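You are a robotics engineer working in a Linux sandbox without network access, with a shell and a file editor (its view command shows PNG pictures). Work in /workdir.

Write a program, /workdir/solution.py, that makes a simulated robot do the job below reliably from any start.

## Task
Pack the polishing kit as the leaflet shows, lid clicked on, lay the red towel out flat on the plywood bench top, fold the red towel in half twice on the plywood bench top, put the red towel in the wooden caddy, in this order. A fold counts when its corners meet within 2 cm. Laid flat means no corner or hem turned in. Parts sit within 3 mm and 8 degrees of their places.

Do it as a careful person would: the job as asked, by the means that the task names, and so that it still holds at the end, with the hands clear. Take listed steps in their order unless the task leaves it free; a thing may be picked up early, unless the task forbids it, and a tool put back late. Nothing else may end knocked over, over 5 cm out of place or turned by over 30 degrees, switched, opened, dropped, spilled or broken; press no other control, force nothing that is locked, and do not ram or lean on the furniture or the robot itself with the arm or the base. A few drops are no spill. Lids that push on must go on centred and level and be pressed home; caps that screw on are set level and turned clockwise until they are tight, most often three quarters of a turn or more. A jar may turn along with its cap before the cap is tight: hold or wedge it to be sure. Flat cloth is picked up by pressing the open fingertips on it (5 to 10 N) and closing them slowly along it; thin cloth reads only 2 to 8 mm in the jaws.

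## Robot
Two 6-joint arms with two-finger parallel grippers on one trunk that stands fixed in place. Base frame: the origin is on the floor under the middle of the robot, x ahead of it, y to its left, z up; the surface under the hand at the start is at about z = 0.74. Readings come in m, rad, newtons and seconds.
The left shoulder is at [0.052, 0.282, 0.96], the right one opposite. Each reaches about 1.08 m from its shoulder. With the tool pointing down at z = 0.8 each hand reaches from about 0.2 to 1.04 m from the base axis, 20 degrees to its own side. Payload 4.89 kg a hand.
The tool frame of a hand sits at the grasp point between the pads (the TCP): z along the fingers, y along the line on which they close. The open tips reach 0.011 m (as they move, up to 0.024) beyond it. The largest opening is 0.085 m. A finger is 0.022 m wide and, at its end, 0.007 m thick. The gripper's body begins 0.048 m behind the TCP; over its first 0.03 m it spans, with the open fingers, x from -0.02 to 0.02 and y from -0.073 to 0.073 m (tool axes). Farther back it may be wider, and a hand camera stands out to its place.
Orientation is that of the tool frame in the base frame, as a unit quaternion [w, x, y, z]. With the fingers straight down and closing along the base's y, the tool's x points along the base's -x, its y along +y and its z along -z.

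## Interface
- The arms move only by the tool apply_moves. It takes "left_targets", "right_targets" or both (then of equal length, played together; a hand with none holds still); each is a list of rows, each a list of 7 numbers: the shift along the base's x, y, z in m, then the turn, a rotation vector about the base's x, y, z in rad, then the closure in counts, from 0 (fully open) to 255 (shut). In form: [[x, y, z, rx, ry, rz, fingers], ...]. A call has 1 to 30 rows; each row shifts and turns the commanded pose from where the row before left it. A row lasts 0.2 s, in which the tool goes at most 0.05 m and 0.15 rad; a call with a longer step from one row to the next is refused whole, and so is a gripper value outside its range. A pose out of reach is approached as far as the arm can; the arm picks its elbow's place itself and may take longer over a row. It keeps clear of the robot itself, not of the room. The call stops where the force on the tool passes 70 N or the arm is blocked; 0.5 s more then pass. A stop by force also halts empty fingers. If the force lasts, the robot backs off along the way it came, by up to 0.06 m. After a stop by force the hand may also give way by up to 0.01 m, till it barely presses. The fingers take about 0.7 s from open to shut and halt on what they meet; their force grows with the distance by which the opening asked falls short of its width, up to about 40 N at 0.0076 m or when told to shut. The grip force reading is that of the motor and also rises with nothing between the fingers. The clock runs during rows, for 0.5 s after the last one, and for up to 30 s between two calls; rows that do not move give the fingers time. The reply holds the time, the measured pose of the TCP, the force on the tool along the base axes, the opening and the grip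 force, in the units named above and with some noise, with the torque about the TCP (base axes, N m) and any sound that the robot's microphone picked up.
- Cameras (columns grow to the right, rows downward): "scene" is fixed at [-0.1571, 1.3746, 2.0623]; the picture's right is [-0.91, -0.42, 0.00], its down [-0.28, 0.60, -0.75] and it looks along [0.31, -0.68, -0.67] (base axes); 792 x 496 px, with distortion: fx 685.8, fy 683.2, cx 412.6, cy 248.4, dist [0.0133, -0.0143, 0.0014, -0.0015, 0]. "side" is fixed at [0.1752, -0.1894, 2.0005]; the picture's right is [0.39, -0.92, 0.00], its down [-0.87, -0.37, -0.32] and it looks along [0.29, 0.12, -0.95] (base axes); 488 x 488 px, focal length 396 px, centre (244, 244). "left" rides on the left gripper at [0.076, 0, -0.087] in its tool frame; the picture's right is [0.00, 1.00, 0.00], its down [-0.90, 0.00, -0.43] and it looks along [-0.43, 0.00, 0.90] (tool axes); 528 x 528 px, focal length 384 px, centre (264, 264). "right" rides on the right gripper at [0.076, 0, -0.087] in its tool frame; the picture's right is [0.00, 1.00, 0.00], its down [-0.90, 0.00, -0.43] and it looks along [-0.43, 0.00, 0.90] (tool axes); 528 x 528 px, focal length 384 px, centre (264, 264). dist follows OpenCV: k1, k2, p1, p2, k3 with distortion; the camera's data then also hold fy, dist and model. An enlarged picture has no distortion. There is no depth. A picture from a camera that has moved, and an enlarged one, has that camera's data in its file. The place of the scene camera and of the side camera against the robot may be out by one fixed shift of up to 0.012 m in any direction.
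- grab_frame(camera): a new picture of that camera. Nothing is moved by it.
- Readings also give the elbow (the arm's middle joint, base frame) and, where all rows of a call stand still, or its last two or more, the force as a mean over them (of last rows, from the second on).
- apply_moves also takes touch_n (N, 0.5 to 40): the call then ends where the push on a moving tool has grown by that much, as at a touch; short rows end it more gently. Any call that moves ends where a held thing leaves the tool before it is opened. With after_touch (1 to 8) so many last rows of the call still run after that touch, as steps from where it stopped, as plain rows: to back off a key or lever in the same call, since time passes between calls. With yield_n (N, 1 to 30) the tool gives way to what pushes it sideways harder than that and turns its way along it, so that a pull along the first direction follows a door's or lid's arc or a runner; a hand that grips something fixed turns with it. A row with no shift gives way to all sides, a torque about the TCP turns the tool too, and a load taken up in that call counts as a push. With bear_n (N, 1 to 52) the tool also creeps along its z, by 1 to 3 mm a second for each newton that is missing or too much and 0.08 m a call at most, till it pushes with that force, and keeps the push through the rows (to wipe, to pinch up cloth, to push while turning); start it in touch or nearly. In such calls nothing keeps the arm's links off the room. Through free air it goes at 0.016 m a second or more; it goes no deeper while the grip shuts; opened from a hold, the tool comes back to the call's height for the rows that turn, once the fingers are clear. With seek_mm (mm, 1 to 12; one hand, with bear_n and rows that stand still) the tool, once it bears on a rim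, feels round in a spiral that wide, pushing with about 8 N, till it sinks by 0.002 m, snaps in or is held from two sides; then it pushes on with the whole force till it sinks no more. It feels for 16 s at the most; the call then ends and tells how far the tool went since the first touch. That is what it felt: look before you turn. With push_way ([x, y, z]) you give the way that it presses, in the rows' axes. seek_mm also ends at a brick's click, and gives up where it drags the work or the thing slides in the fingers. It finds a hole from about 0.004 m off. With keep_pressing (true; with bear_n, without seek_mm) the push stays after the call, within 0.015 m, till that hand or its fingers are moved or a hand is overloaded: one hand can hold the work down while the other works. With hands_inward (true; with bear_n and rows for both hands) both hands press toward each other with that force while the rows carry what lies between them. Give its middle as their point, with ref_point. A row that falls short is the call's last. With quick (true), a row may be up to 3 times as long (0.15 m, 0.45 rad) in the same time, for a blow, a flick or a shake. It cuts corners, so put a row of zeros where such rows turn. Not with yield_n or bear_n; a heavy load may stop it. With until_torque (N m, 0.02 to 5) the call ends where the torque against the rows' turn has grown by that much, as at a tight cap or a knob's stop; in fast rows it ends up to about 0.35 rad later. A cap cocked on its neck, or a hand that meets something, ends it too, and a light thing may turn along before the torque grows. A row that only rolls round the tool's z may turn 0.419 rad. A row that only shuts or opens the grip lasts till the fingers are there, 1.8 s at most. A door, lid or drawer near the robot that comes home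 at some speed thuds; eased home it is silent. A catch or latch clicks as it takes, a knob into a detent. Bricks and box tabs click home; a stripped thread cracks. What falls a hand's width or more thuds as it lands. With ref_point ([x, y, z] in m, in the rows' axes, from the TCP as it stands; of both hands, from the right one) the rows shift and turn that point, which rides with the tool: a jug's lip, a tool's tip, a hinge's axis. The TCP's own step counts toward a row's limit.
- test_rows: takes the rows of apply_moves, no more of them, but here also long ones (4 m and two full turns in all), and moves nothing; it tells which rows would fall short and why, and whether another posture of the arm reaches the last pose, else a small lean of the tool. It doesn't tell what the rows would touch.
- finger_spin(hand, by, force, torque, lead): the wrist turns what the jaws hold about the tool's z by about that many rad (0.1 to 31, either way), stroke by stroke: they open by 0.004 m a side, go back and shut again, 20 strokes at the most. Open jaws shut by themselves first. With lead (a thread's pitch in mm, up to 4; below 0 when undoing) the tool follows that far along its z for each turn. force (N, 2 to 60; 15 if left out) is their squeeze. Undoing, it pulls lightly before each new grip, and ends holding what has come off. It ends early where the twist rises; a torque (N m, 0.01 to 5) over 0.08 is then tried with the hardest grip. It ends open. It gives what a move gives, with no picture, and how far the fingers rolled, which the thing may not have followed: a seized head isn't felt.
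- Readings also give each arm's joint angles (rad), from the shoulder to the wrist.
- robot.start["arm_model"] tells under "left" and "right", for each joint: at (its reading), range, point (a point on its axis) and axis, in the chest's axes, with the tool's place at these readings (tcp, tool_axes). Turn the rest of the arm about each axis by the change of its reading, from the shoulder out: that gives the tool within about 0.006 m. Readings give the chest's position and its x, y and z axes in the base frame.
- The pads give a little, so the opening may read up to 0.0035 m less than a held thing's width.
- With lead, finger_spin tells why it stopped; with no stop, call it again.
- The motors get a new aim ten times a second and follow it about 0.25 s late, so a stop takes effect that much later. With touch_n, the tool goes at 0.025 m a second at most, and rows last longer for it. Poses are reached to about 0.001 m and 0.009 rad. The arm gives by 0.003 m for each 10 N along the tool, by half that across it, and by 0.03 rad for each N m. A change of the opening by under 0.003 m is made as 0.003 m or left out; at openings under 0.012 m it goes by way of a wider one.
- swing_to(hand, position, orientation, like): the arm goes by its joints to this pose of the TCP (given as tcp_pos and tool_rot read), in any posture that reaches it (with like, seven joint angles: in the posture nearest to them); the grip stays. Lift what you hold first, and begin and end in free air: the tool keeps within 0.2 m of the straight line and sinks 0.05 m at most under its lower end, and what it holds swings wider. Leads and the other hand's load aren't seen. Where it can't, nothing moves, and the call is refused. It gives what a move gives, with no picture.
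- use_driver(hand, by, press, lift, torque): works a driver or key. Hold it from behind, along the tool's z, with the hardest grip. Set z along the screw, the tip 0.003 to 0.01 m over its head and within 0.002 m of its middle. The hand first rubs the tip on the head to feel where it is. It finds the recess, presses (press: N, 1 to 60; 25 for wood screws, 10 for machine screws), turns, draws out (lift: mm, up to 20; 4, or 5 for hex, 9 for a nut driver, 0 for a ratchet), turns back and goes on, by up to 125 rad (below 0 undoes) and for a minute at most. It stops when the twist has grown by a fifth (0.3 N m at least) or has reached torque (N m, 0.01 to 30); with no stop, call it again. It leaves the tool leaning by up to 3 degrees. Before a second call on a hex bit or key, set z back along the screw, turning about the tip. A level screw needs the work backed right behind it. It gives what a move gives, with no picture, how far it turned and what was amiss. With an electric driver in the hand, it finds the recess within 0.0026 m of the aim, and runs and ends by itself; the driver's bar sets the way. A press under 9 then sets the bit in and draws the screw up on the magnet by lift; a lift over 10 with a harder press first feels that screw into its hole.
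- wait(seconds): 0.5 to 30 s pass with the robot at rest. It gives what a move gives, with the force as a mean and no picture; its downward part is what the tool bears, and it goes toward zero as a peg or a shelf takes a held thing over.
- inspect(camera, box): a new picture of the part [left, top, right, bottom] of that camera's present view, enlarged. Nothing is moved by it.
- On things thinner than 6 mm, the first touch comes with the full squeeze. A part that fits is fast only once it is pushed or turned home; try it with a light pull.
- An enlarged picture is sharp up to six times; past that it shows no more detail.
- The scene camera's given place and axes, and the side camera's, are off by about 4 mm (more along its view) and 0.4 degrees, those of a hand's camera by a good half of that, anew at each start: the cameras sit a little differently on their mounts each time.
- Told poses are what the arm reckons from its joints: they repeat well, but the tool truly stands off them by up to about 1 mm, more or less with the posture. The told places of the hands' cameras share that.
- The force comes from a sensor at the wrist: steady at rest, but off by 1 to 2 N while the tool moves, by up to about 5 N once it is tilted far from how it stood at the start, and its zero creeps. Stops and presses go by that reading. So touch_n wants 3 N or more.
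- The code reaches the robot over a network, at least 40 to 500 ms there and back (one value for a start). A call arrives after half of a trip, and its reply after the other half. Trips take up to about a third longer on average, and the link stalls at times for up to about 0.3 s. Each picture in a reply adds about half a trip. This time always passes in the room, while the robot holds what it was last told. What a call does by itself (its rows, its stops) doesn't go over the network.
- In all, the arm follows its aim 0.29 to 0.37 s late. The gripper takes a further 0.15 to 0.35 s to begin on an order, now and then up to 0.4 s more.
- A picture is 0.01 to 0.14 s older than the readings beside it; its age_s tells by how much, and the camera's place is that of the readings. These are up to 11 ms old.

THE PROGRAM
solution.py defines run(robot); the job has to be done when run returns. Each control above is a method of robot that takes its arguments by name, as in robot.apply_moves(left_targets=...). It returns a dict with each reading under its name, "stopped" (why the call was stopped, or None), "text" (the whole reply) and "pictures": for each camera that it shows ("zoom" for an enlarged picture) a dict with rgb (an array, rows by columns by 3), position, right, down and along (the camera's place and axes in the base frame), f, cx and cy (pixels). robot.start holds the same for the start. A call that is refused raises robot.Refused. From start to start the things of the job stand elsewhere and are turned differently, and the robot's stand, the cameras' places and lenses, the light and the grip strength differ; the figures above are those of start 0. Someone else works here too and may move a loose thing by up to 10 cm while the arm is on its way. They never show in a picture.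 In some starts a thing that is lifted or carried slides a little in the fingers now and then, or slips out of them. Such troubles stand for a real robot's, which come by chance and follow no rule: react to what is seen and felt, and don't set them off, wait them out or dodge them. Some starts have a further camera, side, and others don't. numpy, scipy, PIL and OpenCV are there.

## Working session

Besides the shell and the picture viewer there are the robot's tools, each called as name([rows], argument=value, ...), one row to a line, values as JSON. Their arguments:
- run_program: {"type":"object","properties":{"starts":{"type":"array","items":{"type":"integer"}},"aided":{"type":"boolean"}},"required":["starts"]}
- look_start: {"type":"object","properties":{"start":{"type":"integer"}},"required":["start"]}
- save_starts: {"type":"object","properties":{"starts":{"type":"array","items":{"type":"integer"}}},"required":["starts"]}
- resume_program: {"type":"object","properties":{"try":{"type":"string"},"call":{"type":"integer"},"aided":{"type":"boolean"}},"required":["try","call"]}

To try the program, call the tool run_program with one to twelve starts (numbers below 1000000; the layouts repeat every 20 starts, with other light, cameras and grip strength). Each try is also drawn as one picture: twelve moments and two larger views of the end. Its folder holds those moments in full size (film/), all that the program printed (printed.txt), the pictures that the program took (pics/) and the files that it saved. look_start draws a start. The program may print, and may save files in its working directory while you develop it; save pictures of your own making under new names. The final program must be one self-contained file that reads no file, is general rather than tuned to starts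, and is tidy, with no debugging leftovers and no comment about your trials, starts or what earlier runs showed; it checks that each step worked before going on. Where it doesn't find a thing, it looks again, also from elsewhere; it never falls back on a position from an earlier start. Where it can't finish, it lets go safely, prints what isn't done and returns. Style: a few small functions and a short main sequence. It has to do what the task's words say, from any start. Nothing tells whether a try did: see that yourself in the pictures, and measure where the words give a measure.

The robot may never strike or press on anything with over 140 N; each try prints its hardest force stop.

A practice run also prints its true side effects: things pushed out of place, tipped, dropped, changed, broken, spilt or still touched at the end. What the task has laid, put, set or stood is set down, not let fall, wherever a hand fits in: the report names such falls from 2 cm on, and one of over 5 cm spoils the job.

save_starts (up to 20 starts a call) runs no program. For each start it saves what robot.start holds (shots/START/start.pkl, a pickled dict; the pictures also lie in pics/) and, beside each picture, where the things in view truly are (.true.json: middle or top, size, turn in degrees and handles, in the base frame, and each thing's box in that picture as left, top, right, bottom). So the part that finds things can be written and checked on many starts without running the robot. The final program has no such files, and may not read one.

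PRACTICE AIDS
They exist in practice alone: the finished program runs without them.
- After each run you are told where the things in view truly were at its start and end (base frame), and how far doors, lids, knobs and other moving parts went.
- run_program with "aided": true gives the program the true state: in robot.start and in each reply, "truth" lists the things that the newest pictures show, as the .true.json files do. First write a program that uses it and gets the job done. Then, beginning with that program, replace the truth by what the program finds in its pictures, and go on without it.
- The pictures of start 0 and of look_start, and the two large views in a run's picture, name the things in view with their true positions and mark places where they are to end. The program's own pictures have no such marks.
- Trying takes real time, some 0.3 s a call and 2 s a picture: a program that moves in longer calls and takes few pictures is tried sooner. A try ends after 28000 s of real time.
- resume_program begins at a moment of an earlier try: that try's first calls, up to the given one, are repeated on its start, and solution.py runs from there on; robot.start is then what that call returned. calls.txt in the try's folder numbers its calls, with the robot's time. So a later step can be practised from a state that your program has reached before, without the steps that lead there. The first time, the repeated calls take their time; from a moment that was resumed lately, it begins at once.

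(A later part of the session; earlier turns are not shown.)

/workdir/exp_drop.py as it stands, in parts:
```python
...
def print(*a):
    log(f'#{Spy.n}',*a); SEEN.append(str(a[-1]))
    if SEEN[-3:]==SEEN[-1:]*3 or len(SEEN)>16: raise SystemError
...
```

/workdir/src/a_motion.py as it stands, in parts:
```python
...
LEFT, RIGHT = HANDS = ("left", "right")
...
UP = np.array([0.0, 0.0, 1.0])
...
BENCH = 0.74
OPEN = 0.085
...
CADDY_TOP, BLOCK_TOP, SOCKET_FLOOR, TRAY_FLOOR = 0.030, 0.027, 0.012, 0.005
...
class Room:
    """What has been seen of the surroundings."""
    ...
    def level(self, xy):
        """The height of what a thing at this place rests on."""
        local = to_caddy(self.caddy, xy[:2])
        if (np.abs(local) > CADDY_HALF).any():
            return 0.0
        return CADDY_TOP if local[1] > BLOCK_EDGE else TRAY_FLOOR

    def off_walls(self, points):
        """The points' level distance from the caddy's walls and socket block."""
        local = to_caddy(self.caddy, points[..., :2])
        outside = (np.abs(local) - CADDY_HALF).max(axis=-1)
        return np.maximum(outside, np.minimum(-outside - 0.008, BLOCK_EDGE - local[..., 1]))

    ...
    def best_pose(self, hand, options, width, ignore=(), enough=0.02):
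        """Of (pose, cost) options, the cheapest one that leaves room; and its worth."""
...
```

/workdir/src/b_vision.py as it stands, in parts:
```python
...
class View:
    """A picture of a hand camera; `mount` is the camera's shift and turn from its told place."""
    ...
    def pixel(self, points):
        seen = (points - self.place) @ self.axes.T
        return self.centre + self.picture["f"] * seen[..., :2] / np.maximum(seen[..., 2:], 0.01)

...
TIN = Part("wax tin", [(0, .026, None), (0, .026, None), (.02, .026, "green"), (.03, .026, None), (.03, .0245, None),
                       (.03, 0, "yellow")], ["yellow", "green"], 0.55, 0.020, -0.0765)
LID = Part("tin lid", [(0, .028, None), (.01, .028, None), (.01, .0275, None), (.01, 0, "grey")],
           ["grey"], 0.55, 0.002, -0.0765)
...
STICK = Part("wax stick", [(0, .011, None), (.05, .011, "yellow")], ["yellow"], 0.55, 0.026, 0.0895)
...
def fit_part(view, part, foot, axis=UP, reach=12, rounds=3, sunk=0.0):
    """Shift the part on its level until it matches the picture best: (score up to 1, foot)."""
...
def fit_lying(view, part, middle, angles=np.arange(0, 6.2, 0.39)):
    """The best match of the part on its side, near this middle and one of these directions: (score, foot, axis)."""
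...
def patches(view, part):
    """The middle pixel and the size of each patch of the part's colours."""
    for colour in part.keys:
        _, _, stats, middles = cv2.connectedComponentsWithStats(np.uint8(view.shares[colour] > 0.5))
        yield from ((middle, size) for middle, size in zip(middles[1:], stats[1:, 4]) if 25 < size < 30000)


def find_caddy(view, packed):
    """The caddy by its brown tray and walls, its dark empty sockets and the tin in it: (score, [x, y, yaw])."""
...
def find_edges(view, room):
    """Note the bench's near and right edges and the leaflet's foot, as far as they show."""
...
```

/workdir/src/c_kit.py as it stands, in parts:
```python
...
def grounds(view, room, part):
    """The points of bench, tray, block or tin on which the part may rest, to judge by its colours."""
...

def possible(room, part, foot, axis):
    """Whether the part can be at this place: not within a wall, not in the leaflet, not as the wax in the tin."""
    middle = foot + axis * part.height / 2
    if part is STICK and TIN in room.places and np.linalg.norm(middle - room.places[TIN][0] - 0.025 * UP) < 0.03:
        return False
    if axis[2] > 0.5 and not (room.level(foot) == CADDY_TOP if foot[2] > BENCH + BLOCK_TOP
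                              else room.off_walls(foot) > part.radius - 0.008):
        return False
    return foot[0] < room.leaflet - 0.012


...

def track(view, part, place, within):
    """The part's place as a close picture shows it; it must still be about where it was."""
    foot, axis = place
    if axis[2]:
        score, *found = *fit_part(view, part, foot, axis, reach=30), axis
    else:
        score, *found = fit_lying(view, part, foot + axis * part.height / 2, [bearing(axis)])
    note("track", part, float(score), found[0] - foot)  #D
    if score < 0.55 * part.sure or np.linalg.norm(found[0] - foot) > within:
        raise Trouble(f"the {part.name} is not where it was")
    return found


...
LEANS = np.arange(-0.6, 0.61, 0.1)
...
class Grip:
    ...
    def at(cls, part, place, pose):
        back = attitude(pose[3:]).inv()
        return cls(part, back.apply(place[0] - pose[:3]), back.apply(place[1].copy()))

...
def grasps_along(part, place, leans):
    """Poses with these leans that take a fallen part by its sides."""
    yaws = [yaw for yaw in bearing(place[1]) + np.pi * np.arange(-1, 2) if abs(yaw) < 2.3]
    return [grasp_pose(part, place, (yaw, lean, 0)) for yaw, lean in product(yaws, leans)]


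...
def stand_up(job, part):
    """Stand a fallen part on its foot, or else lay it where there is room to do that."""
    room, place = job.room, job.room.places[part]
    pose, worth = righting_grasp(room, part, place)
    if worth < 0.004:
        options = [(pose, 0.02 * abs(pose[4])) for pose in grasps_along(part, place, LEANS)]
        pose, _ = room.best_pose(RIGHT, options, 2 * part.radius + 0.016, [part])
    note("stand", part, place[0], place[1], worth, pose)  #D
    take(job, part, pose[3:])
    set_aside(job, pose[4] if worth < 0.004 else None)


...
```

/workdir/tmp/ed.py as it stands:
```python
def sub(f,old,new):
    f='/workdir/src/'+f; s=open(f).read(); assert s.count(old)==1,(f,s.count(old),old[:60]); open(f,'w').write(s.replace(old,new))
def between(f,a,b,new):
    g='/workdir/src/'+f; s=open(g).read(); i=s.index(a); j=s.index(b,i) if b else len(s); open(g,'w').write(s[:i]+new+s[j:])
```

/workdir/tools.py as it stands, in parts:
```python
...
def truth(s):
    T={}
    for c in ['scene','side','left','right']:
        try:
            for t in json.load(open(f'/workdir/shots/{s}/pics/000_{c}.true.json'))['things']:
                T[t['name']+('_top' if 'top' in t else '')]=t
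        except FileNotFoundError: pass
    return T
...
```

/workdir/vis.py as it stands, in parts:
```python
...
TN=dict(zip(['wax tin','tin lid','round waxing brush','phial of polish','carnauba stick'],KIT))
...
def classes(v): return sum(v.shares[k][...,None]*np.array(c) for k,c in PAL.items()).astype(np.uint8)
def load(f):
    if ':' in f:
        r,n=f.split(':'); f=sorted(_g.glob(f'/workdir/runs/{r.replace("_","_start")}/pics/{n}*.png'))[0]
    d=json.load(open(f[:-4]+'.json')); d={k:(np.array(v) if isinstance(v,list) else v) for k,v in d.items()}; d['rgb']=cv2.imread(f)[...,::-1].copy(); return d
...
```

```bash
cd /workdir && cat tmp/t.py; cat exp_drop.py; cat devlib.py; cat dev.sh final.sh; cat vis.py; cat tmp/fin.py
```

```text
from vis import *
import time
def room_of(s):
    T=truth(s%20); room=Room(); b=T['plywood bench top_top']; room.front=b['top'][0]-0.35; room.wall=b['top'][1]-0.595; room.leaflet=room.front+0.46
    return room
for run,s,part,true in [('084',21,TIN,(0.696,-0.094)),('083',23,TIN,(0.72,-0.077)),('084',25,TIN,(0.77,-0.546)),('084',28,TIN,(0.706,-0.355)),('084',24,TIN,(0.67,-0.254)),('084',22,LID,(0.603,-0.172)),('084',31,LID,(0.712,-0.189)),('084',37,LID,(0.656,-0.222))]:
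    room=room_of(s); out=[]; t=time.time()
    for f in [f for f in sorted(glob.glob(f'/workdir/runs/{run}_start{s}/pics/*right.png')) if load(f)['position'][2]>1.12][-5:]:
        v=View(load(f))
        if (c:=find_caddy(v,[TIN] if part is LID else []))[0]>0.65: room.caddy=c[1]
        if room.caddy is None: out.append('nocaddy'); continue
        p=find_part(v,room,part)
        if p: m=p[0]+p[1]*part.height/2; out.append('%s z%d ax%s'%((1000*(m[:2]-true)).round().astype(int),1000*(m[2]-BENCH),p[1].round(1)))
        else: out.append('- '+str([(int(z),int(1000*room.off_walls(v.point(px,0.77)))) for px,z in patches(v,part) if -0.01<room.off_walls(v.point(px,0.77))<0.03]))
    print(s,part.name,'%.1fs'%(time.time()-t),' | '.join(out))
real_carry=carry; DROPPED=[]
def carry(job,goal):
    part=job.grip.part
    if DROPPED.count(part)>=(2 if part in (TIN,LID) else 1) or job.room.level(goal)<BLOCK_TOP: return real_carry(job,goal)
    DROPPED.append(part); arms=job.arms; go=arms.go
    def cut(hand,*w,**o):
        k=int(RNG.integers(2,len(w))); w=w[:k+2]; wd=arms.asked[RIGHT]; op=arms.width(RIGHT)+0.008
        go(hand,*w,step=o['step'],width=[wd if i<k-2 else op for i in range(len(w))],rest=2); job.grip=None
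        note('DROP',part,k,len(w)); return False
    arms.go=cut
    try: real_carry(job,goal)
    finally: del arms.go
def begin(job): pass
SEEN=[]
def print(*a):
    log(f'#{Spy.n}',*a); SEEN.append(str(a[-1]))
    if SEEN[-3:]==SEEN[-1:]*3 or len(SEEN)>16: raise SystemError
def run(robot):
    global RNG
    RNG=np.random.default_rng(int(robot.start['right_tcp_pos'][0]*1e4)+int(robot.start['pictures']['right']['rgb'].sum()))
    job=Job(Spy(robot))
    try: pack_kit(job); builtins.print('OK',[s for s in SEEN if 'slipped' not in s])
    except (Trouble,SystemError) as t: builtins.print('FAILED',Spy.n,[s for s in SEEN if 'slipped' not in s])
import pickle
np.set_printoptions(precision=4, suppress=True, linewidth=150, legacy='1.25')
def thing(truth,name,key='centre'):
    truth=truth['things'] if isinstance(truth,dict) else truth
    return next((t for t in truth if t['name']==name and key in t),None)
def fmt(a):
    if isinstance(a,Part): return a.name
    if isinstance(a,np.ndarray): return str((a*1000).round(1) if np.abs(a).max()<0.2 else a.round(2))
    if isinstance(a,float): return f'{a:.3f}'
    return str(a)
class Spy:
    n=0
    def __init__(s,r): s.r=r; s.start=r.start; s.Refused=r.Refused
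    def __getattr__(s,k):
        def f(**a):
            Spy.n+=1; o=getattr(s.r,k)(**a); Spy.last=o
            snd=[l for l in o['text'].split('\n') if any(w in l.lower() for w in ('sound','hear','click','thud'))]
            if snd or (o.get('stopped') and 'touch_n' not in a): note('!',k,o['stopped'],[x[:120] for x in snd])
            return o
        return f
import builtins
def log(*a):
    with open('log.txt','a') as f: builtins.print(*a,file=f)
def print(*a): log(f'#{Spy.n}',*a); builtins.print(f'#{Spy.n}',*a)
def note(*a): log(f'#{Spy.n}',*map(fmt,a))
TRUE={'wax tin':'wax tin','tin lid':'tin lid','brush':'round waxing brush','phial':'phial of polish','wax stick':'carnauba stick'}
def inhand(job,view,grip):
    pose=job.arms.pose(RIGHT); foot,axis=grip.place(pose); back=attitude(pose[3:]).inv()
    sc,f=fit_part(view,grip.part,foot,axis,reach=30)
    t=thing(Spy.last['truth'],TRUE[grip.part.name]) if 'truth' in Spy.last else None
    if np.linalg.norm(f-foot)>0.003 or (t and np.linalg.norm(np.array(t["centre"])-foot-axis*grip.part.height/2)>0.002): note("inhand",grip.part,float(sc),back.apply(f-foot),*( ('true',back.apply(np.array(t['centre'])-foot-axis*grip.part.height/2),np.diff(t['foot_top_z'])) if t else ()))
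def snap(job,size=0.45):
    c=job.robot.start['pictures'].get('scene')
    if c is None: c=getattr(job,'scene',None) or job.robot.grab_frame(camera='scene')['pictures']['scene']; job.scene=c
    p=(job.arms.pose(RIGHT)[:3]*0.7+job.arms.pose(LEFT)[:3]*0.3) if job.arms.pose(RIGHT)[1]>-0.15 else job.arms.pose(RIGHT)[:3]
    p[2]=0.83; d=p-c['position']; z=d@c['along']; u=c['cx']+c['f']*(d@c['right'])/z; v=c['cy']+c['f']*(d@c['down'])/z; h=size/z*c['f']/2
    job.robot.inspect(camera='scene',box=[int(max(u-h,0)),int(max(v-h,0)),int(min(u+h,792)),int(min(v+h,496))])
    t=thing(Spy.last['truth'],'red towel') if 'truth' in Spy.last else None
    if t: log('      hang',(1000*(np.array(t['own_corners'])-[*job.arms.pose(RIGHT)[:2],0.74])).round().astype(int).tolist())
def tw(tag,outline=None):
    t=thing(Spy.last['truth'],'red towel') if 'truth' in Spy.last else None
    extra=''
    if outline is not None:
        m,a,b=box_of(outline); extra='box %dx%d fill %.3f area %.3f'%(2000*np.linalg.norm(a),2000*np.linalg.norm(b),area_of(outline)/4/np.linalg.norm(a)/np.linalg.norm(b),area_of(outline)/TOWEL**2)
    if not t: return note(tag,extra)
    c=np.array(t['own_corners']); D=lambda i,j:int(1000*np.linalg.norm(c[i,:2]-c[j,:2])); I=lambda v:np.round(1000*v).astype(int).tolist()
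    pairs=[(i,j) for i in range(4) for j in range(i) if D(i,j)<120]
    if len(pairs)>2: o=np.argsort(c[:,2]); extra+=' GAP %d %s'%(max(D(i,j) for i in range(4) for j in range(i)),I((c[o[1:]]-c[o[0]])[:,:2]))
    elif pairs: extra+=' GAP %d %s'%(max(D(*p) for p in pairs),[I(np.diff(c[sorted(p,key=lambda i:c[i,2])],axis=0)[0,:2]) for p in pairs])
    else: extra+=' diag %d %d'%(D(0,2),D(1,3))
    note(tag,'open',t['lies_open'],'top',int(1000*(t['top_z']-0.74)),extra)
def prepare(robot):
    job=Job(Spy(robot)); job.packed=list(KIT) if robot.start['time']>1 else []
    job.arms.travel({LEFT: PARKED[LEFT], RIGHT: (0.48, -0.3, 1.2, 0, 0, 0)}, rest=1,width=OPEN)
    find_edges(job.look(), job.room); survey(job)
    return job
def quick(robot):
    job=Job(Spy(robot)); job.packed=list(KIT)
    tr=job.robot.grab_frame(camera='scene')['truth']; T=lambda n,k='centre':thing(tr,n,k)
    job.scene=Spy.last['pictures']['scene']
    room=job.room; b=T('plywood bench top','top'); room.front=b['top'][0]-0.35; room.wall=b['top'][1]-0.595; room.leaflet=room.front+0.46
    c=T('wooden caddy'); room.caddy=np.array([*c['centre'][:2],np.radians(c['yaw'])])
    for p in KIT:
        t=T(TRUE[p.name])
        if t: room.places[p]=(np.array([*t['centre'][:2],t['foot_top_z'][0]]),UP)
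    return job

HOMEY=0
def true_corners():
    t=thing(Spy.last['truth'],'red towel') if 'truth' in Spy.last else None
    return np.array(t['own_corners']) if t else np.zeros((4,3))
def mark(job):
    job.robot.grab_frame(camera='scene'); c=true_corners(); o=np.argsort(c[:,0]); job.ref=(c,sorted(o[:2],key=lambda i:c[i,1])+sorted(o[2:],key=lambda i:c[i,1]))
def rel(tag,job):
    h=RIGHT; job.robot.inspect(camera=h,box=[114,200,414,500]); p=job.arms.pose(h); p=p[:3]+attitude(p[3:]).apply([0,0,0.024]); c0,o=job.ref; c=true_corners(); d=(c-[*p[:2],0.74])[o]*1000
    I=lambda v:np.round(v).astype(int)
    log('   ',tag,'w',round(job.arms.width(LEFT)*1000,1),round(job.arms.width(RIGHT)*1000,1),'x',I(d[:,0]),'y',I(d[:,1]),'z',I(d[:,2]),'far moved',I(1000*(c-c0)[o[2:],:2]).tolist())
def resumed(robot):
    robot=Spy(robot); robot.start=robot.wait(seconds=0.5)
    tr=robot.grab_frame(camera='scene')['truth']; T=lambda n,k='centre':thing(tr,n,k)
    job=Job(robot); job.packed=list(KIT); job.scene=Spy.last['pictures']['scene']
    room=job.room; b=T('plywood bench top','top'); job.true_front=room.front=b['top'][0]-0.35; room.wall=b['top'][1]-0.595; room.leaflet=room.front+0.46
    c=T('wooden caddy'); room.caddy=np.array([*c['centre'][:2],np.radians(c['yaw'])])
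    room.places={p:(seat_of(room,p),UP) for p in KIT}
    return job
def showlog(): builtins.print(open('log.txt').read())
#!/bin/bash
cd /workdir; cat src/[a-y]_*.py devlib.py ${1:-exp.py} > solution.py; python -m pyflakes solution.py 2>/dev/null; python -c "import ast;ast.parse(open('solution.py').read())"
#!/bin/bash
cd /workdir; python - <<'P'
import glob
parts=[''.join(l for l in open(f) if not l.rstrip().endswith('#D')).strip('\n') for f in sorted(glob.glob('src/[a-y]_*.py'))]
open('solution.py','w').write('\n\n\n'.join(parts)+'\n')
P
python -c "import ast;ast.parse(open('solution.py').read())"; wc -l solution.py
import sys; sys.path.insert(0,'/workdir')
from tools import *
import glob as _g
for f in sorted(_g.glob('/workdir/src/[a-y]_*.py')): exec(compile(open(f).read(),f,'exec'))
np.set_printoptions(precision=4,suppress=True,linewidth=170)
TN=dict(zip(['wax tin','tin lid','round waxing brush','phial of polish','carnauba stick'],KIT))
def logs(pat='011'):
    for r in sorted(_g.glob(f'/workdir/runs/{pat}*')):
        s=int(r.split('start')[1]); yield s,truth(s),pickle.load(open(r+'/log.pkl','rb'))
PAL=dict(wood=(200,170,110),pale=(255,255,200),tray=(150,80,40),towel=(255,0,120),yellow=(255,255,0),grey=(180,200,255),black=(0,0,0),red=(255,0,0),brown=(70,30,0),green=(0,160,0))
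def classes(v): return sum(v.shares[k][...,None]*np.array(c) for k,c in PAL.items()).astype(np.uint8)
def load(f):
    if ':' in f:
        r,n=f.split(':'); f=sorted(_g.glob(f'/workdir/runs/{r.replace("_","_start")}/pics/{n}*.png'))[0]
    d=json.load(open(f[:-4]+'.json')); d={k:(np.array(v) if isinstance(v,list) else v) for k,v in d.items()}; d['rgb']=cv2.imread(f)[...,::-1].copy(); return d
import json
import sys,glob,json,numpy as np
from PIL import Image,ImageDraw
# run start:x:y ... -> best far and near crops of the last pictures around a point
run=sys.argv[1]; it=sys.argv[2:]; sz=240
W=Image.new('RGB',(sz*len(it),sz*2))
for i,a in enumerate(it):
    s,x,y=a.split(':'); p=np.array([float(x),float(y),0.77]); got=[]
    for f in sorted(glob.glob(f'/workdir/runs/{run}_start{s}/pics/*right.png'))[-6:]:
        c=json.load(open(f[:-4]+'.json')); d=p-c['position']; z=d@c['along']; u=c['cx']+c['f']*(d@c['right'])/z; v=c['cy']+c['f']*(d@c['down'])/z
        if 40<u<490 and 30<v<400: got.append((z,f,u,v,0.075*c['f']/z))
    got.sort()
    for j,g in enumerate([got[0],got[-1]] if got else []):
        z,f,u,v,h=g; im=Image.open(f).convert('RGB').crop((int(u-h),int(v-h),int(u+h),int(v+h))).resize((sz,sz),Image.LANCZOS); ImageDraw.Draw(im).text((3,3),s+':'+f[-13:-10],fill=(0,255,255)); W.paste(im,(i*sz,j*sz))
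W.save('/workdir/tmp/sheet.png')
```

```bash
cd /workdir && ./final.sh && wc -l solution.py && ls runs | tail -30
```

```text
1511 solution.py
1511 solution.py
082_start24
082_start25
082_start27
082_start29
082_start30
082_start32
082_start37
082_start38
082_start39
082_start40
083_start23
083_start26
083_start28
083_start31
083_start33
083_start34
083_start35
083_start36
083_start38
083_start58
084_start20
084_start21
084_start22
084_start24
084_start25
084_start27
084_start28
084_start31
084_start34
084_start37
```

```bash
cd /workdir && ./py tmp/t.py; cat > tmp/t2.py <<'E'
from vis import *
ims=[]
for run,s,idx in [('084',28,[-5,-4,-2]),('084',24,[-4]),('084',37,[-5,-4])]:
    fs=[f for f in sorted(glob.glob(f'/workdir/runs/{run}_start{s}/pics/*right.png')) if load(f)['position'][2]>1.12]
    for i in idx:
        p=load(fs[i]); print(fs[i]); ims.append(p['rgb'])
W=np.vstack([np.hstack(ims[:3]),np.hstack(ims[3:])])
cv2.imwrite('/workdir/tmp/sheet.png',W[...,::-1])
E
./py tmp/t2.py
```

```text
21 wax tin 5.7s [-4  2] z14 ax[-0. -0. -1.] | [-2  1] z14 ax[-0. -0. -1.] | [-3 -1] z14 ax[-0. -0. -1.] | - [] | [-1 -2] z14 ax[-0. -0. -1.]
23 wax tin 6.5s [0 7] z14 ax[-0. -0. -1.] | [-2  5] z14 ax[-0. -0. -1.] | [-2  4] z14 ax[-0. -0. -1.] | - [] | [-3  3] z14 ax[-0. -0. -1.]
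25 wax tin 6.3s [ 0 -2] z20 ax[-0. -0. -1.] | - [] | - [] | [ 1 -1] z20 ax[-0. -0. -1.] | - []
28 wax tin 6.5s - [] | - [] | - [] | - [] | - []
24 wax tin 6.4s nocaddy | [47 87] z15 ax[0. 0. 1.] | [5 6] z44 ax[0. 0. 1.] | [ 2 -4] z45 ax[0. 0. 1.] | [ -4 -11] z45 ax[0. 0. 1.]
22 tin lid 7.0s - [(1282, 9)] | - [(204, -1)] | - [(1335, 9)] | - [(202, -1)] | - [(1409, 13)]
31 tin lid 4.8s - [(175, 1)] | - [(145, -5), (1172, 29)] | - [(217, -1)] | - [(188, 5)] | - []
37 tin lid 4.8s [ 35 214] z4 ax[0. 0. 1.] | [ 35 214] z4 ax[0. 0. 1.] | [-3 -1] z34 ax[0. 0. 1.] | [-3 -2] z34 ax[0. 0. 1.] | [-2 -2] z34 ax[0. 0. 1.]
/workdir/runs/084_start28/pics/086_right.png
/workdir/runs/084_start28/pics/089_right.png
/workdir/runs/084_start28/pics/093_right.png
/workdir/runs/084_start24/pics/070_right.png
/workdir/runs/084_start37/pics/058_right.png
/workdir/runs/084_start37/pics/082_right.png
```

View /workdir/tmp/sheet.png

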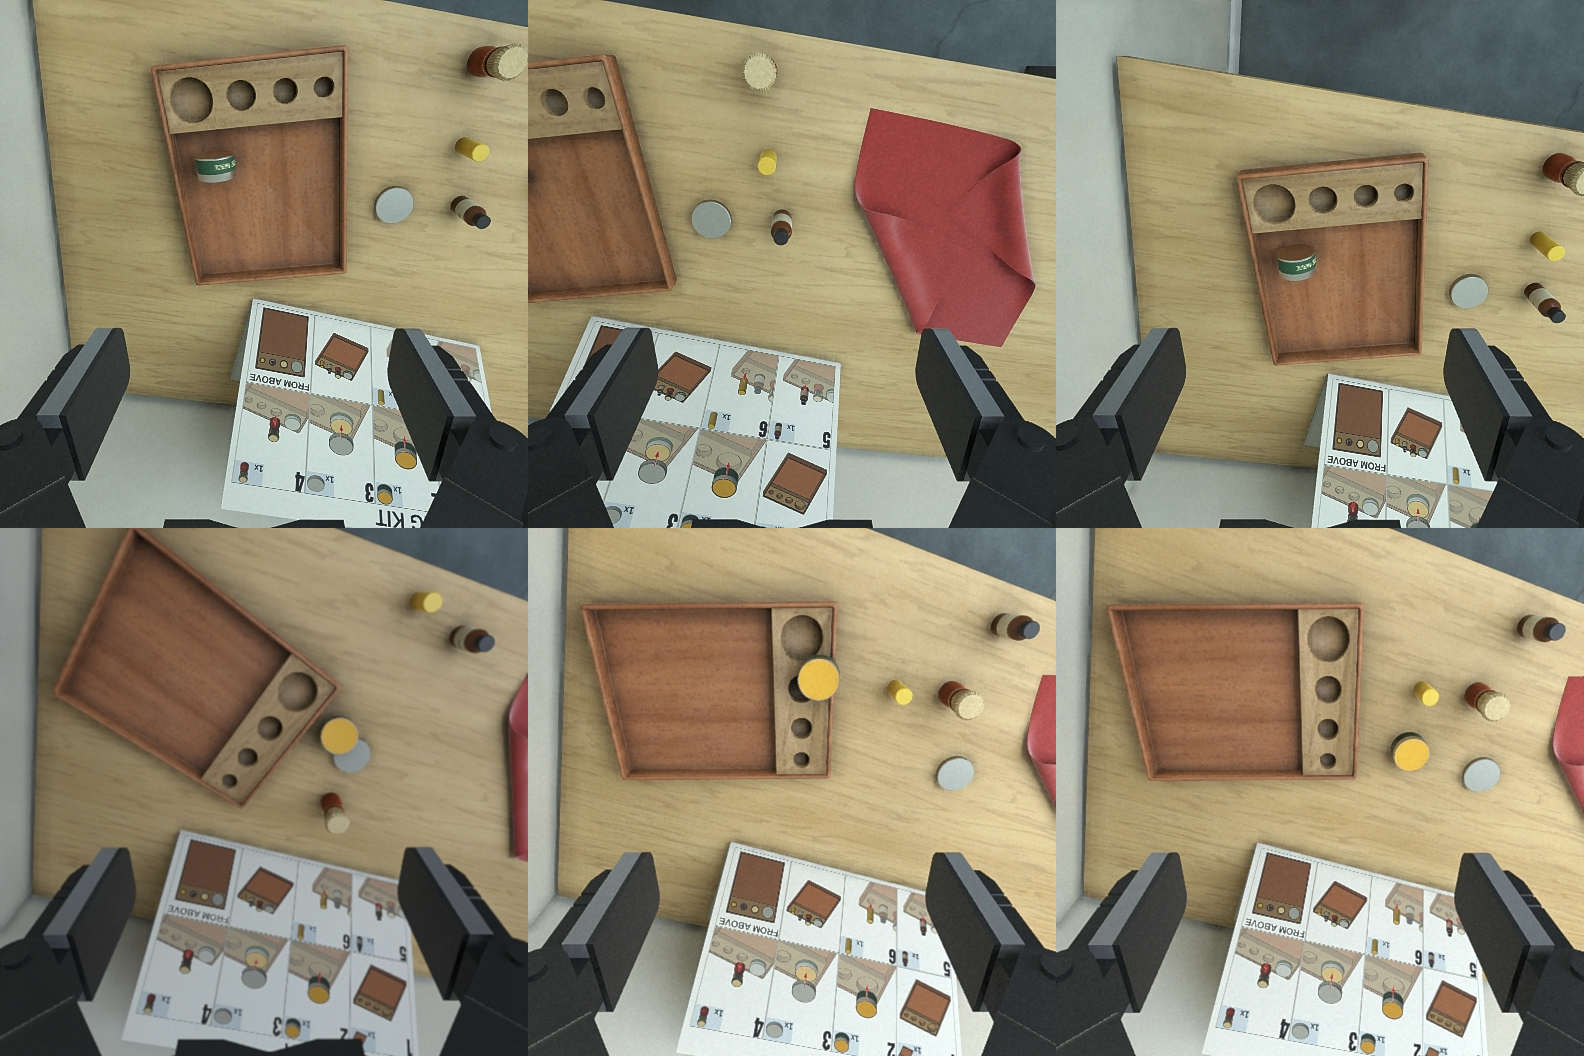

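```bash
cd /workdir && cat > tmp/t2.py <<'E'
from vis import *
def room_of(s):
    T=truth(s%20); room=Room(); b=T['plywood bench top_top']; room.front=b['top'][0]-0.35; room.wall=b['top'][1]-0.595; room.leaflet=room.front+0.46
    return room
ims=[];cl=[]
room=room_of(28); part=TIN
for f in [f for f in sorted(glob.glob(f'/workdir/runs/084_start28/pics/*right.png')) if load(f)['position'][2]>1.12][-5:]:
    v=View(load(f))
    if (c:=find_caddy(v,[]))[0]>0.65: room.caddy=c[1]
    print(f[-14:], [(p.round(),s) for p,s in patches(v,part)])
    for g in grounds(v,room,part):
        a=fit_part(v,part,g,reach=25); b=fit_lying(v,part,g+part.radius*UP); c=fit_part(v,part,g+part.height*UP,-UP,reach=25)
        print('  ',g,'up %.2f lying %.2f inv %.2f'%(a[0],b[0],c[0]),b[1]+b[2]*0.015,b[2])
    u,w=v.pixel(np.array([0.706,-0.355,0.77])).astype(int)
    if 40<u<480 and 40<w<480:
        ims.append(cv2.resize(v.picture['rgb'][w-40:w+40,u-40:u+40],(320,320))); cl.append(cv2.resize(classes(v)[w-40:w+40,u-40:u+40],(320,320)))
cv2.imwrite('/workdir/tmp/sheet.png',np.vstack([np.hstack(ims),np.hstack(cl)])[...,::-1])
E
./py tmp/t2.py
```

```text
/086_right.png [(array([472., 149.]), np.int32(563)), (array([380., 397.]), np.int32(46)), (array([406., 460.]), np.int32(233)), (array([385., 497.]), np.int32(102)), (array([214., 166.]), np.int32(455))]
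   [ 0.6394 -0.0188  0.74  ] up 0.37 lying 0.09 inv 0.08 [ 0.6478 -0.0032  0.766 ] [-0.3731 -0.9278  0.    ]
   [ 0.7137 -0.3575  0.745 ] up -0.00 lying 0.48 inv 0.11 [ 0.7101 -0.3546  0.771 ] [0.9664 0.2571 0.    ]
/089_right.png [(array([239., 162.]), np.int32(447)), (array([214., 388.]), np.int32(59)), (array([184., 421.]), np.int32(60)), (array([196., 488.]), np.int32(302)), (array([159., 526.]), np.int32(29))]
   [ 0.6407 -0.0239  0.74  ] up 0.32 lying -0.00 inv 0.03 [ 0.6506 -0.0468  0.766 ] [0.6448 0.7643 0.    ]
/091_right.png [(array([397., 189.]), np.int32(528)), (array([198., 354.]), np.int32(62)), (array([160., 372.]), np.int32(72)), (array([141., 447.]), np.int32(350)), (array([ 91., 477.]), np.int32(133)), (array([173.,   5.]), np.int32(208))]
   [ 0.6365 -0.0162  0.74  ] up 0.35 lying 0.08 inv 0.03 [0.6359 0.0009 0.766 ] [ 0.0975 -0.9952  0.    ]
/093_right.png [(array([491., 246.]), np.int32(601)), (array([399., 476.]), np.int32(47)), (array([239., 266.]), np.int32(364))]
   [ 0.6406 -0.0174  0.74  ] up 0.33 lying 0.14 inv 0.04 [ 0.645  -0.0032  0.766 ] [-0.2497 -0.9683  0.    ]
   [ 0.7212 -0.3553  0.745 ] up -0.00 lying 0.37 inv 0.06 [ 0.7092 -0.355   0.771 ] [0.9759 0.2182 0.    ]
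/096_right.png [(array([158., 101.]), np.int32(854))]
   [ 0.6403 -0.022   0.74  ] up 0.33 lying -0.00 inv -0.00 [ 0.6454 -0.0361  0.766 ] [-0.0823 -0.9966  0.    ]
```

View /workdir/tmp/sheet.png

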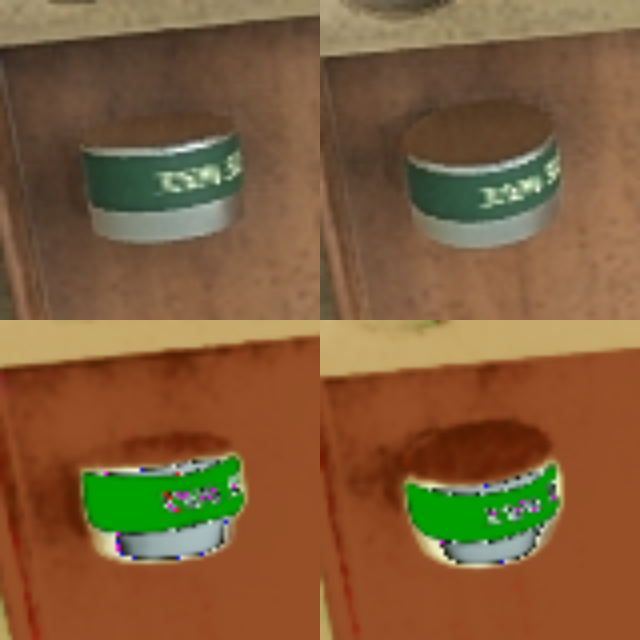

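```bash
cd /workdir/tmp && cat ed.py && cat > e10.py <<'E'
from ed import *
f='c_kit.py'
between(f,'def possible(','def track(','''def credible(room, part, score, foot, axis):
    """Whether the match is good, and the place not within a wall, in the leaflet or that of the wax in the tin."""
    middle = foot + axis * part.height / 2
    if part is STICK and TIN in room.places and np.linalg.norm(middle - room.places[TIN][0] - 0.025 * UP) < 0.03:
        return False
    if axis[2] > 0.5 and not (room.level(foot) == CADDY_TOP if foot[2] > BENCH + BLOCK_TOP
                              else room.off_walls(foot) > part.radius - 0.008):
        return False
    mirrors = part is TIN and not axis[2]       # on its side, the tin's metal takes on the colours around it
    return foot[0] < room.leaflet - 0.012 and score > part.sure * (0.6 if mirrors else 1)


def find_part(view, room, part):
    """The part's foot and axis as this picture shows them, or None."""
    fits = []
    for ground in grounds(view, room, part):
        fits.append((*fit_part(view, part, ground, reach=25), UP))
        if part is not LID:
            fits.append(fit_lying(view, part, ground + part.radius * UP))
        if part is TIN:
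            fits.append((*fit_part(view, part, ground + part.height * UP, -UP, reach=25), -UP))
    fits = [fit for fit in fits if credible(room, part, *fit)]
    return max(fits, key=lambda fit: fit[0] + 0.05 * fit[2][2])[1:] if fits else None


''')
sub(f,'''    options = [(pose, 0.02 * abs(pose[4]))
               for pose in grasps_along(part, (at(spot, 0.025) - np.r_[out, 0] * part.height / 2, np.r_[out, 0]), LEANS)]
    pose, _ = room.best_pose(RIGHT, options, OPEN)
''','''    place = at(spot - out * part.height / 2, 0.025), np.r_[out, 0]
    pose, _ = room.best_pose(RIGHT, [(pose, 0.02 * abs(pose[4])) for pose in grasps_along(part, place, LEANS)], OPEN)
''')
E
python e10.py; cd ..; grep -n "def credible" -A28 src/c_kit.py | head -40; ./py tmp/t.py; ls tmp/*.py | head -80
```

```text
def sub(f,old,new):
    f='/workdir/src/'+f; s=open(f).read(); assert s.count(old)==1,(f,s.count(old),old[:60]); open(f,'w').write(s.replace(old,new))
def between(f,a,b,new):
    g='/workdir/src/'+f; s=open(g).read(); i=s.index(a); j=s.index(b,i) if b else len(s); open(g,'w').write(s[:i]+new+s[j:])
36:def credible(room, part, score, foot, axis):
37-    """Whether the match is good, and the place not within a wall, in the leaflet or that of the wax in the tin."""
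38-    middle = foot + axis * part.height / 2
39-    if part is STICK and TIN in room.places and np.linalg.norm(middle - room.places[TIN][0] - 0.025 * UP) < 0.03:
40-        return False
41-    if axis[2] > 0.5 and not (room.level(foot) == CADDY_TOP if foot[2] > BENCH + BLOCK_TOP
42-                              else room.off_walls(foot) > part.radius - 0.008):
43-        return False
44-    mirrors = part is TIN and not axis[2]       # on its side, the tin's metal takes on the colours around it
45-    return foot[0] < room.leaflet - 0.012 and score > part.sure * (0.6 if mirrors else 1)
46-
47-
48-def find_part(view, room, part):
49-    """The part's foot and axis as this picture shows them, or None."""
50-    fits = []
51-    for ground in grounds(view, room, part):
52-        fits.append((*fit_part(view, part, ground, reach=25), UP))
53-        if part is not LID:
54-            fits.append(fit_lying(view, part, ground + part.radius * UP))
55-        if part is TIN:
56-            fits.append((*fit_part(view, part, ground + part.height * UP, -UP, reach=25), -UP))
57-    fits = [fit for fit in fits if credible(room, part, *fit)]
58-    return max(fits, key=lambda fit: fit[0] + 0.05 * fit[2][2])[1:] if fits else None
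59-
60-
61-def track(view, part, place, within):
62-    """The part's place as a close picture shows it; it must still be about where it was."""
63-    foot, axis = place
64-    if axis[2]:
21 wax tin 6.8s [-4  2] z14 ax[-0. -0. -1.] | [-2  1] z14 ax[-0. -0. -1.] | [-3 -1] z14 ax[-0. -0. -1.] | - [] | [-1 -2] z14 ax[-0. -0. -1.]
23 wax tin 7.5s [0 7] z14 ax[-0. -0. -1.] | [-2  5] z14 ax[-0. -0. -1.] | [-2  4] z14 ax[-0. -0. -1.] | - [] | [-3  3] z14 ax[-0. -0. -1.]
25 wax tin 6.8s [ 0 -2] z20 ax[-0. -0. -1.] | - [] | - [] | [ 1 -1] z20 ax[-0. -0. -1.] | - []
28 wax tin 6.9s [4 0] z31 ax[1.  0.3 0. ] | - [] | - [] | [3 0] z30 ax[1.  0.2 0. ] | - []
24 wax tin 7.1s nocaddy | [47 87] z15 ax[0. 0. 1.] | [5 6] z44 ax[0. 0. 1.] | [ 2 -4] z45 ax[0. 0. 1.] | [ -4 -11] z45 ax[0. 0. 1.]
22 tin lid 7.1s - [(1282, 9)] | - [(204, -1)] | - [(1335, 9)] | - [(202, -1)] | - [(1409, 13)]
31 tin lid 5.9s - [(175, 1)] | - [(145, -5), (1172, 29)] | - [(217, -1)] | - [(188, 5)] | - []
37 tin lid 6.7s [ 35 214] z4 ax[0. 0. 1.] | [ 35 214] z4 ax[0. 0. 1.] | [-3 -1] z34 ax[0. 0. 1.] | [-3 -2] z34 ax[0. 0. 1.] | [-2 -2] z34 ax[0. 0. 1.]
tmp/ba.py
tmp/br.py
tmp/br2.py
tmp/br3.py
tmp/br4.py
tmp/br5.py
tmp/br6.py
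tmp/cad.py
tmp/cad2.py
tmp/chk.py
tmp/chk2.py
tmp/chk3.py
tmp/cls.py
tmp/col.py
tmp/cr.py
tmp/cyc.py
tmp/d_towel_043.py
tmp/e1.py
tmp/e10.py
tmp/e2.py
tmp/e3.py
tmp/e4.py
tmp/e5.py
tmp/e6.py
tmp/e7.py
tmp/e8.py
tmp/e9.py
tmp/e_fold_036.py
tmp/e_fold_043.py
tmp/ed.py
tmp/ends.py
tmp/fake.py
tmp/ff.py
tmp/fin.py
tmp/flat.py
tmp/flop.py
tmp/fs.py
tmp/fs2.py
tmp/l.py
tmp/last.py
tmp/lay.py
tmp/ly.py
tmp/near.py
tmp/pl.py
tmp/prof.py
tmp/seq.py
tmp/skew.py
tmp/sol034.py
tmp/su.py
tmp/sv.py
tmp/t.py
tmp/t1.py
tmp/t2.py
tmp/t3.py
tmp/t4.py
tmp/t5.py
tmp/t6.py
tmp/t65.py
tmp/t7.py
tmp/t8.py
tmp/t9.py
tmp/tk.py
```

```bash
cd /workdir && cat > tmp/t3.py <<'E'
from vis import *
import multiprocessing as mp
def one(r):
    s=int(r.split('start')[1]); T=truth(s%20)
    fs=sorted(glob.glob(r+'/pics/*right.png'))
    fs=[f for f in fs if not f.split('/')[-1].startswith('000')][:5]
    room=Room(); find_edges(View(load(fs[0])),room); out=[]
    for f in fs[1:]:
        p=load(f)
        if p['position'][2]<1.12: break
        v=View(p)
        if room.caddy is None and (c:=find_caddy(v,[]))[0]>0.65: room.caddy=c[1]
        for n,part in TN.items():
            if room.caddy is not None and part not in room.places and (pl:=find_part(v,room,part)):
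                room.places[part]=pl
    for n,part in TN.items():
        if part not in room.places: out.append('MISSING '+n); continue
        foot,ax=room.places[part]; e=np.linalg.norm(foot[:2]-T[n]['centre'][:2])
        out.append('%d%s'%(1000*e,'' if ax[2]>0.5 and abs(foot[2]-0.74)<1e-3 else ' AXIS/LEVEL'))
    return r[-12:]+' '+' '.join(out)
rs=sorted(glob.glob('/workdir/runs/08[234]_*')+glob.glob('/workdir/runs/054_*'))
import os
print(os.cpu_count())
for r in rs: print(one(r),flush=True)
E
time ./py tmp/t3.py
```

```text
2
/054_start60 3 4 1 2 2
/054_start61 4 3 5 3 4
/054_start62 6 6 2 1 4
/054_start63 9 9 7 6 11
/054_start64 2 3 4 4 3
/054_start65 4 5 3 2 3
/054_start66 1 0 2 2 2
/054_start67 3 2 3 2 3
/054_start68 3 4 2 2 4
/054_start69 1 2 0 0 1
/082_start21 2 4 4 3 4
/082_start22 7 5 7 6 6
/082_start24 3 3 1 2 2
/082_start25 1 2 2 3 2
/082_start27 4 4 3 1 3
/082_start29 2 2 2 1 1
/082_start30 3 2 3 4 3
/082_start32 1 2 1 0 1
/082_start37 1 3 1 2 1
/082_start38 1 0 2 2 3
/082_start39 1 2 0 0 1
/082_start40 3 1 4 3 3
/083_start23 8 9 9 6 5
/083_start26 0 1 2 0 1
/083_start28 3 3 3 3 4
/083_start31 1 3 0 1 0
/083_start33 0 2 2 2 1
/083_start34 0 1 1 2 1
/083_start35 3 2 3 4 3
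/083_start36 3 3 3 1 1
/083_start38 1 0 2 2 3
/083_start58 2 4 6 2 2
/084_start20 4 6 3 3 4
/084_start21 2 4 3 3 4
/084_start22 7 4 7 6 6
/084_start24 3 3 1 2 2
/084_start25 1 1 2 2 2
/084_start27 4 4 3 1 3
/084_start28 3 3 3 3 4
/084_start31 1 3 0 1 0
/084_start34 0 1 1 3 1
/084_start37 1 3 1 2 1
real	1m39.068s
user	1m34.040s
sys	0m3.229s
```

```bash
cd /workdir && ./dev.sh exp_drop.py
```

```text
(no output)
```

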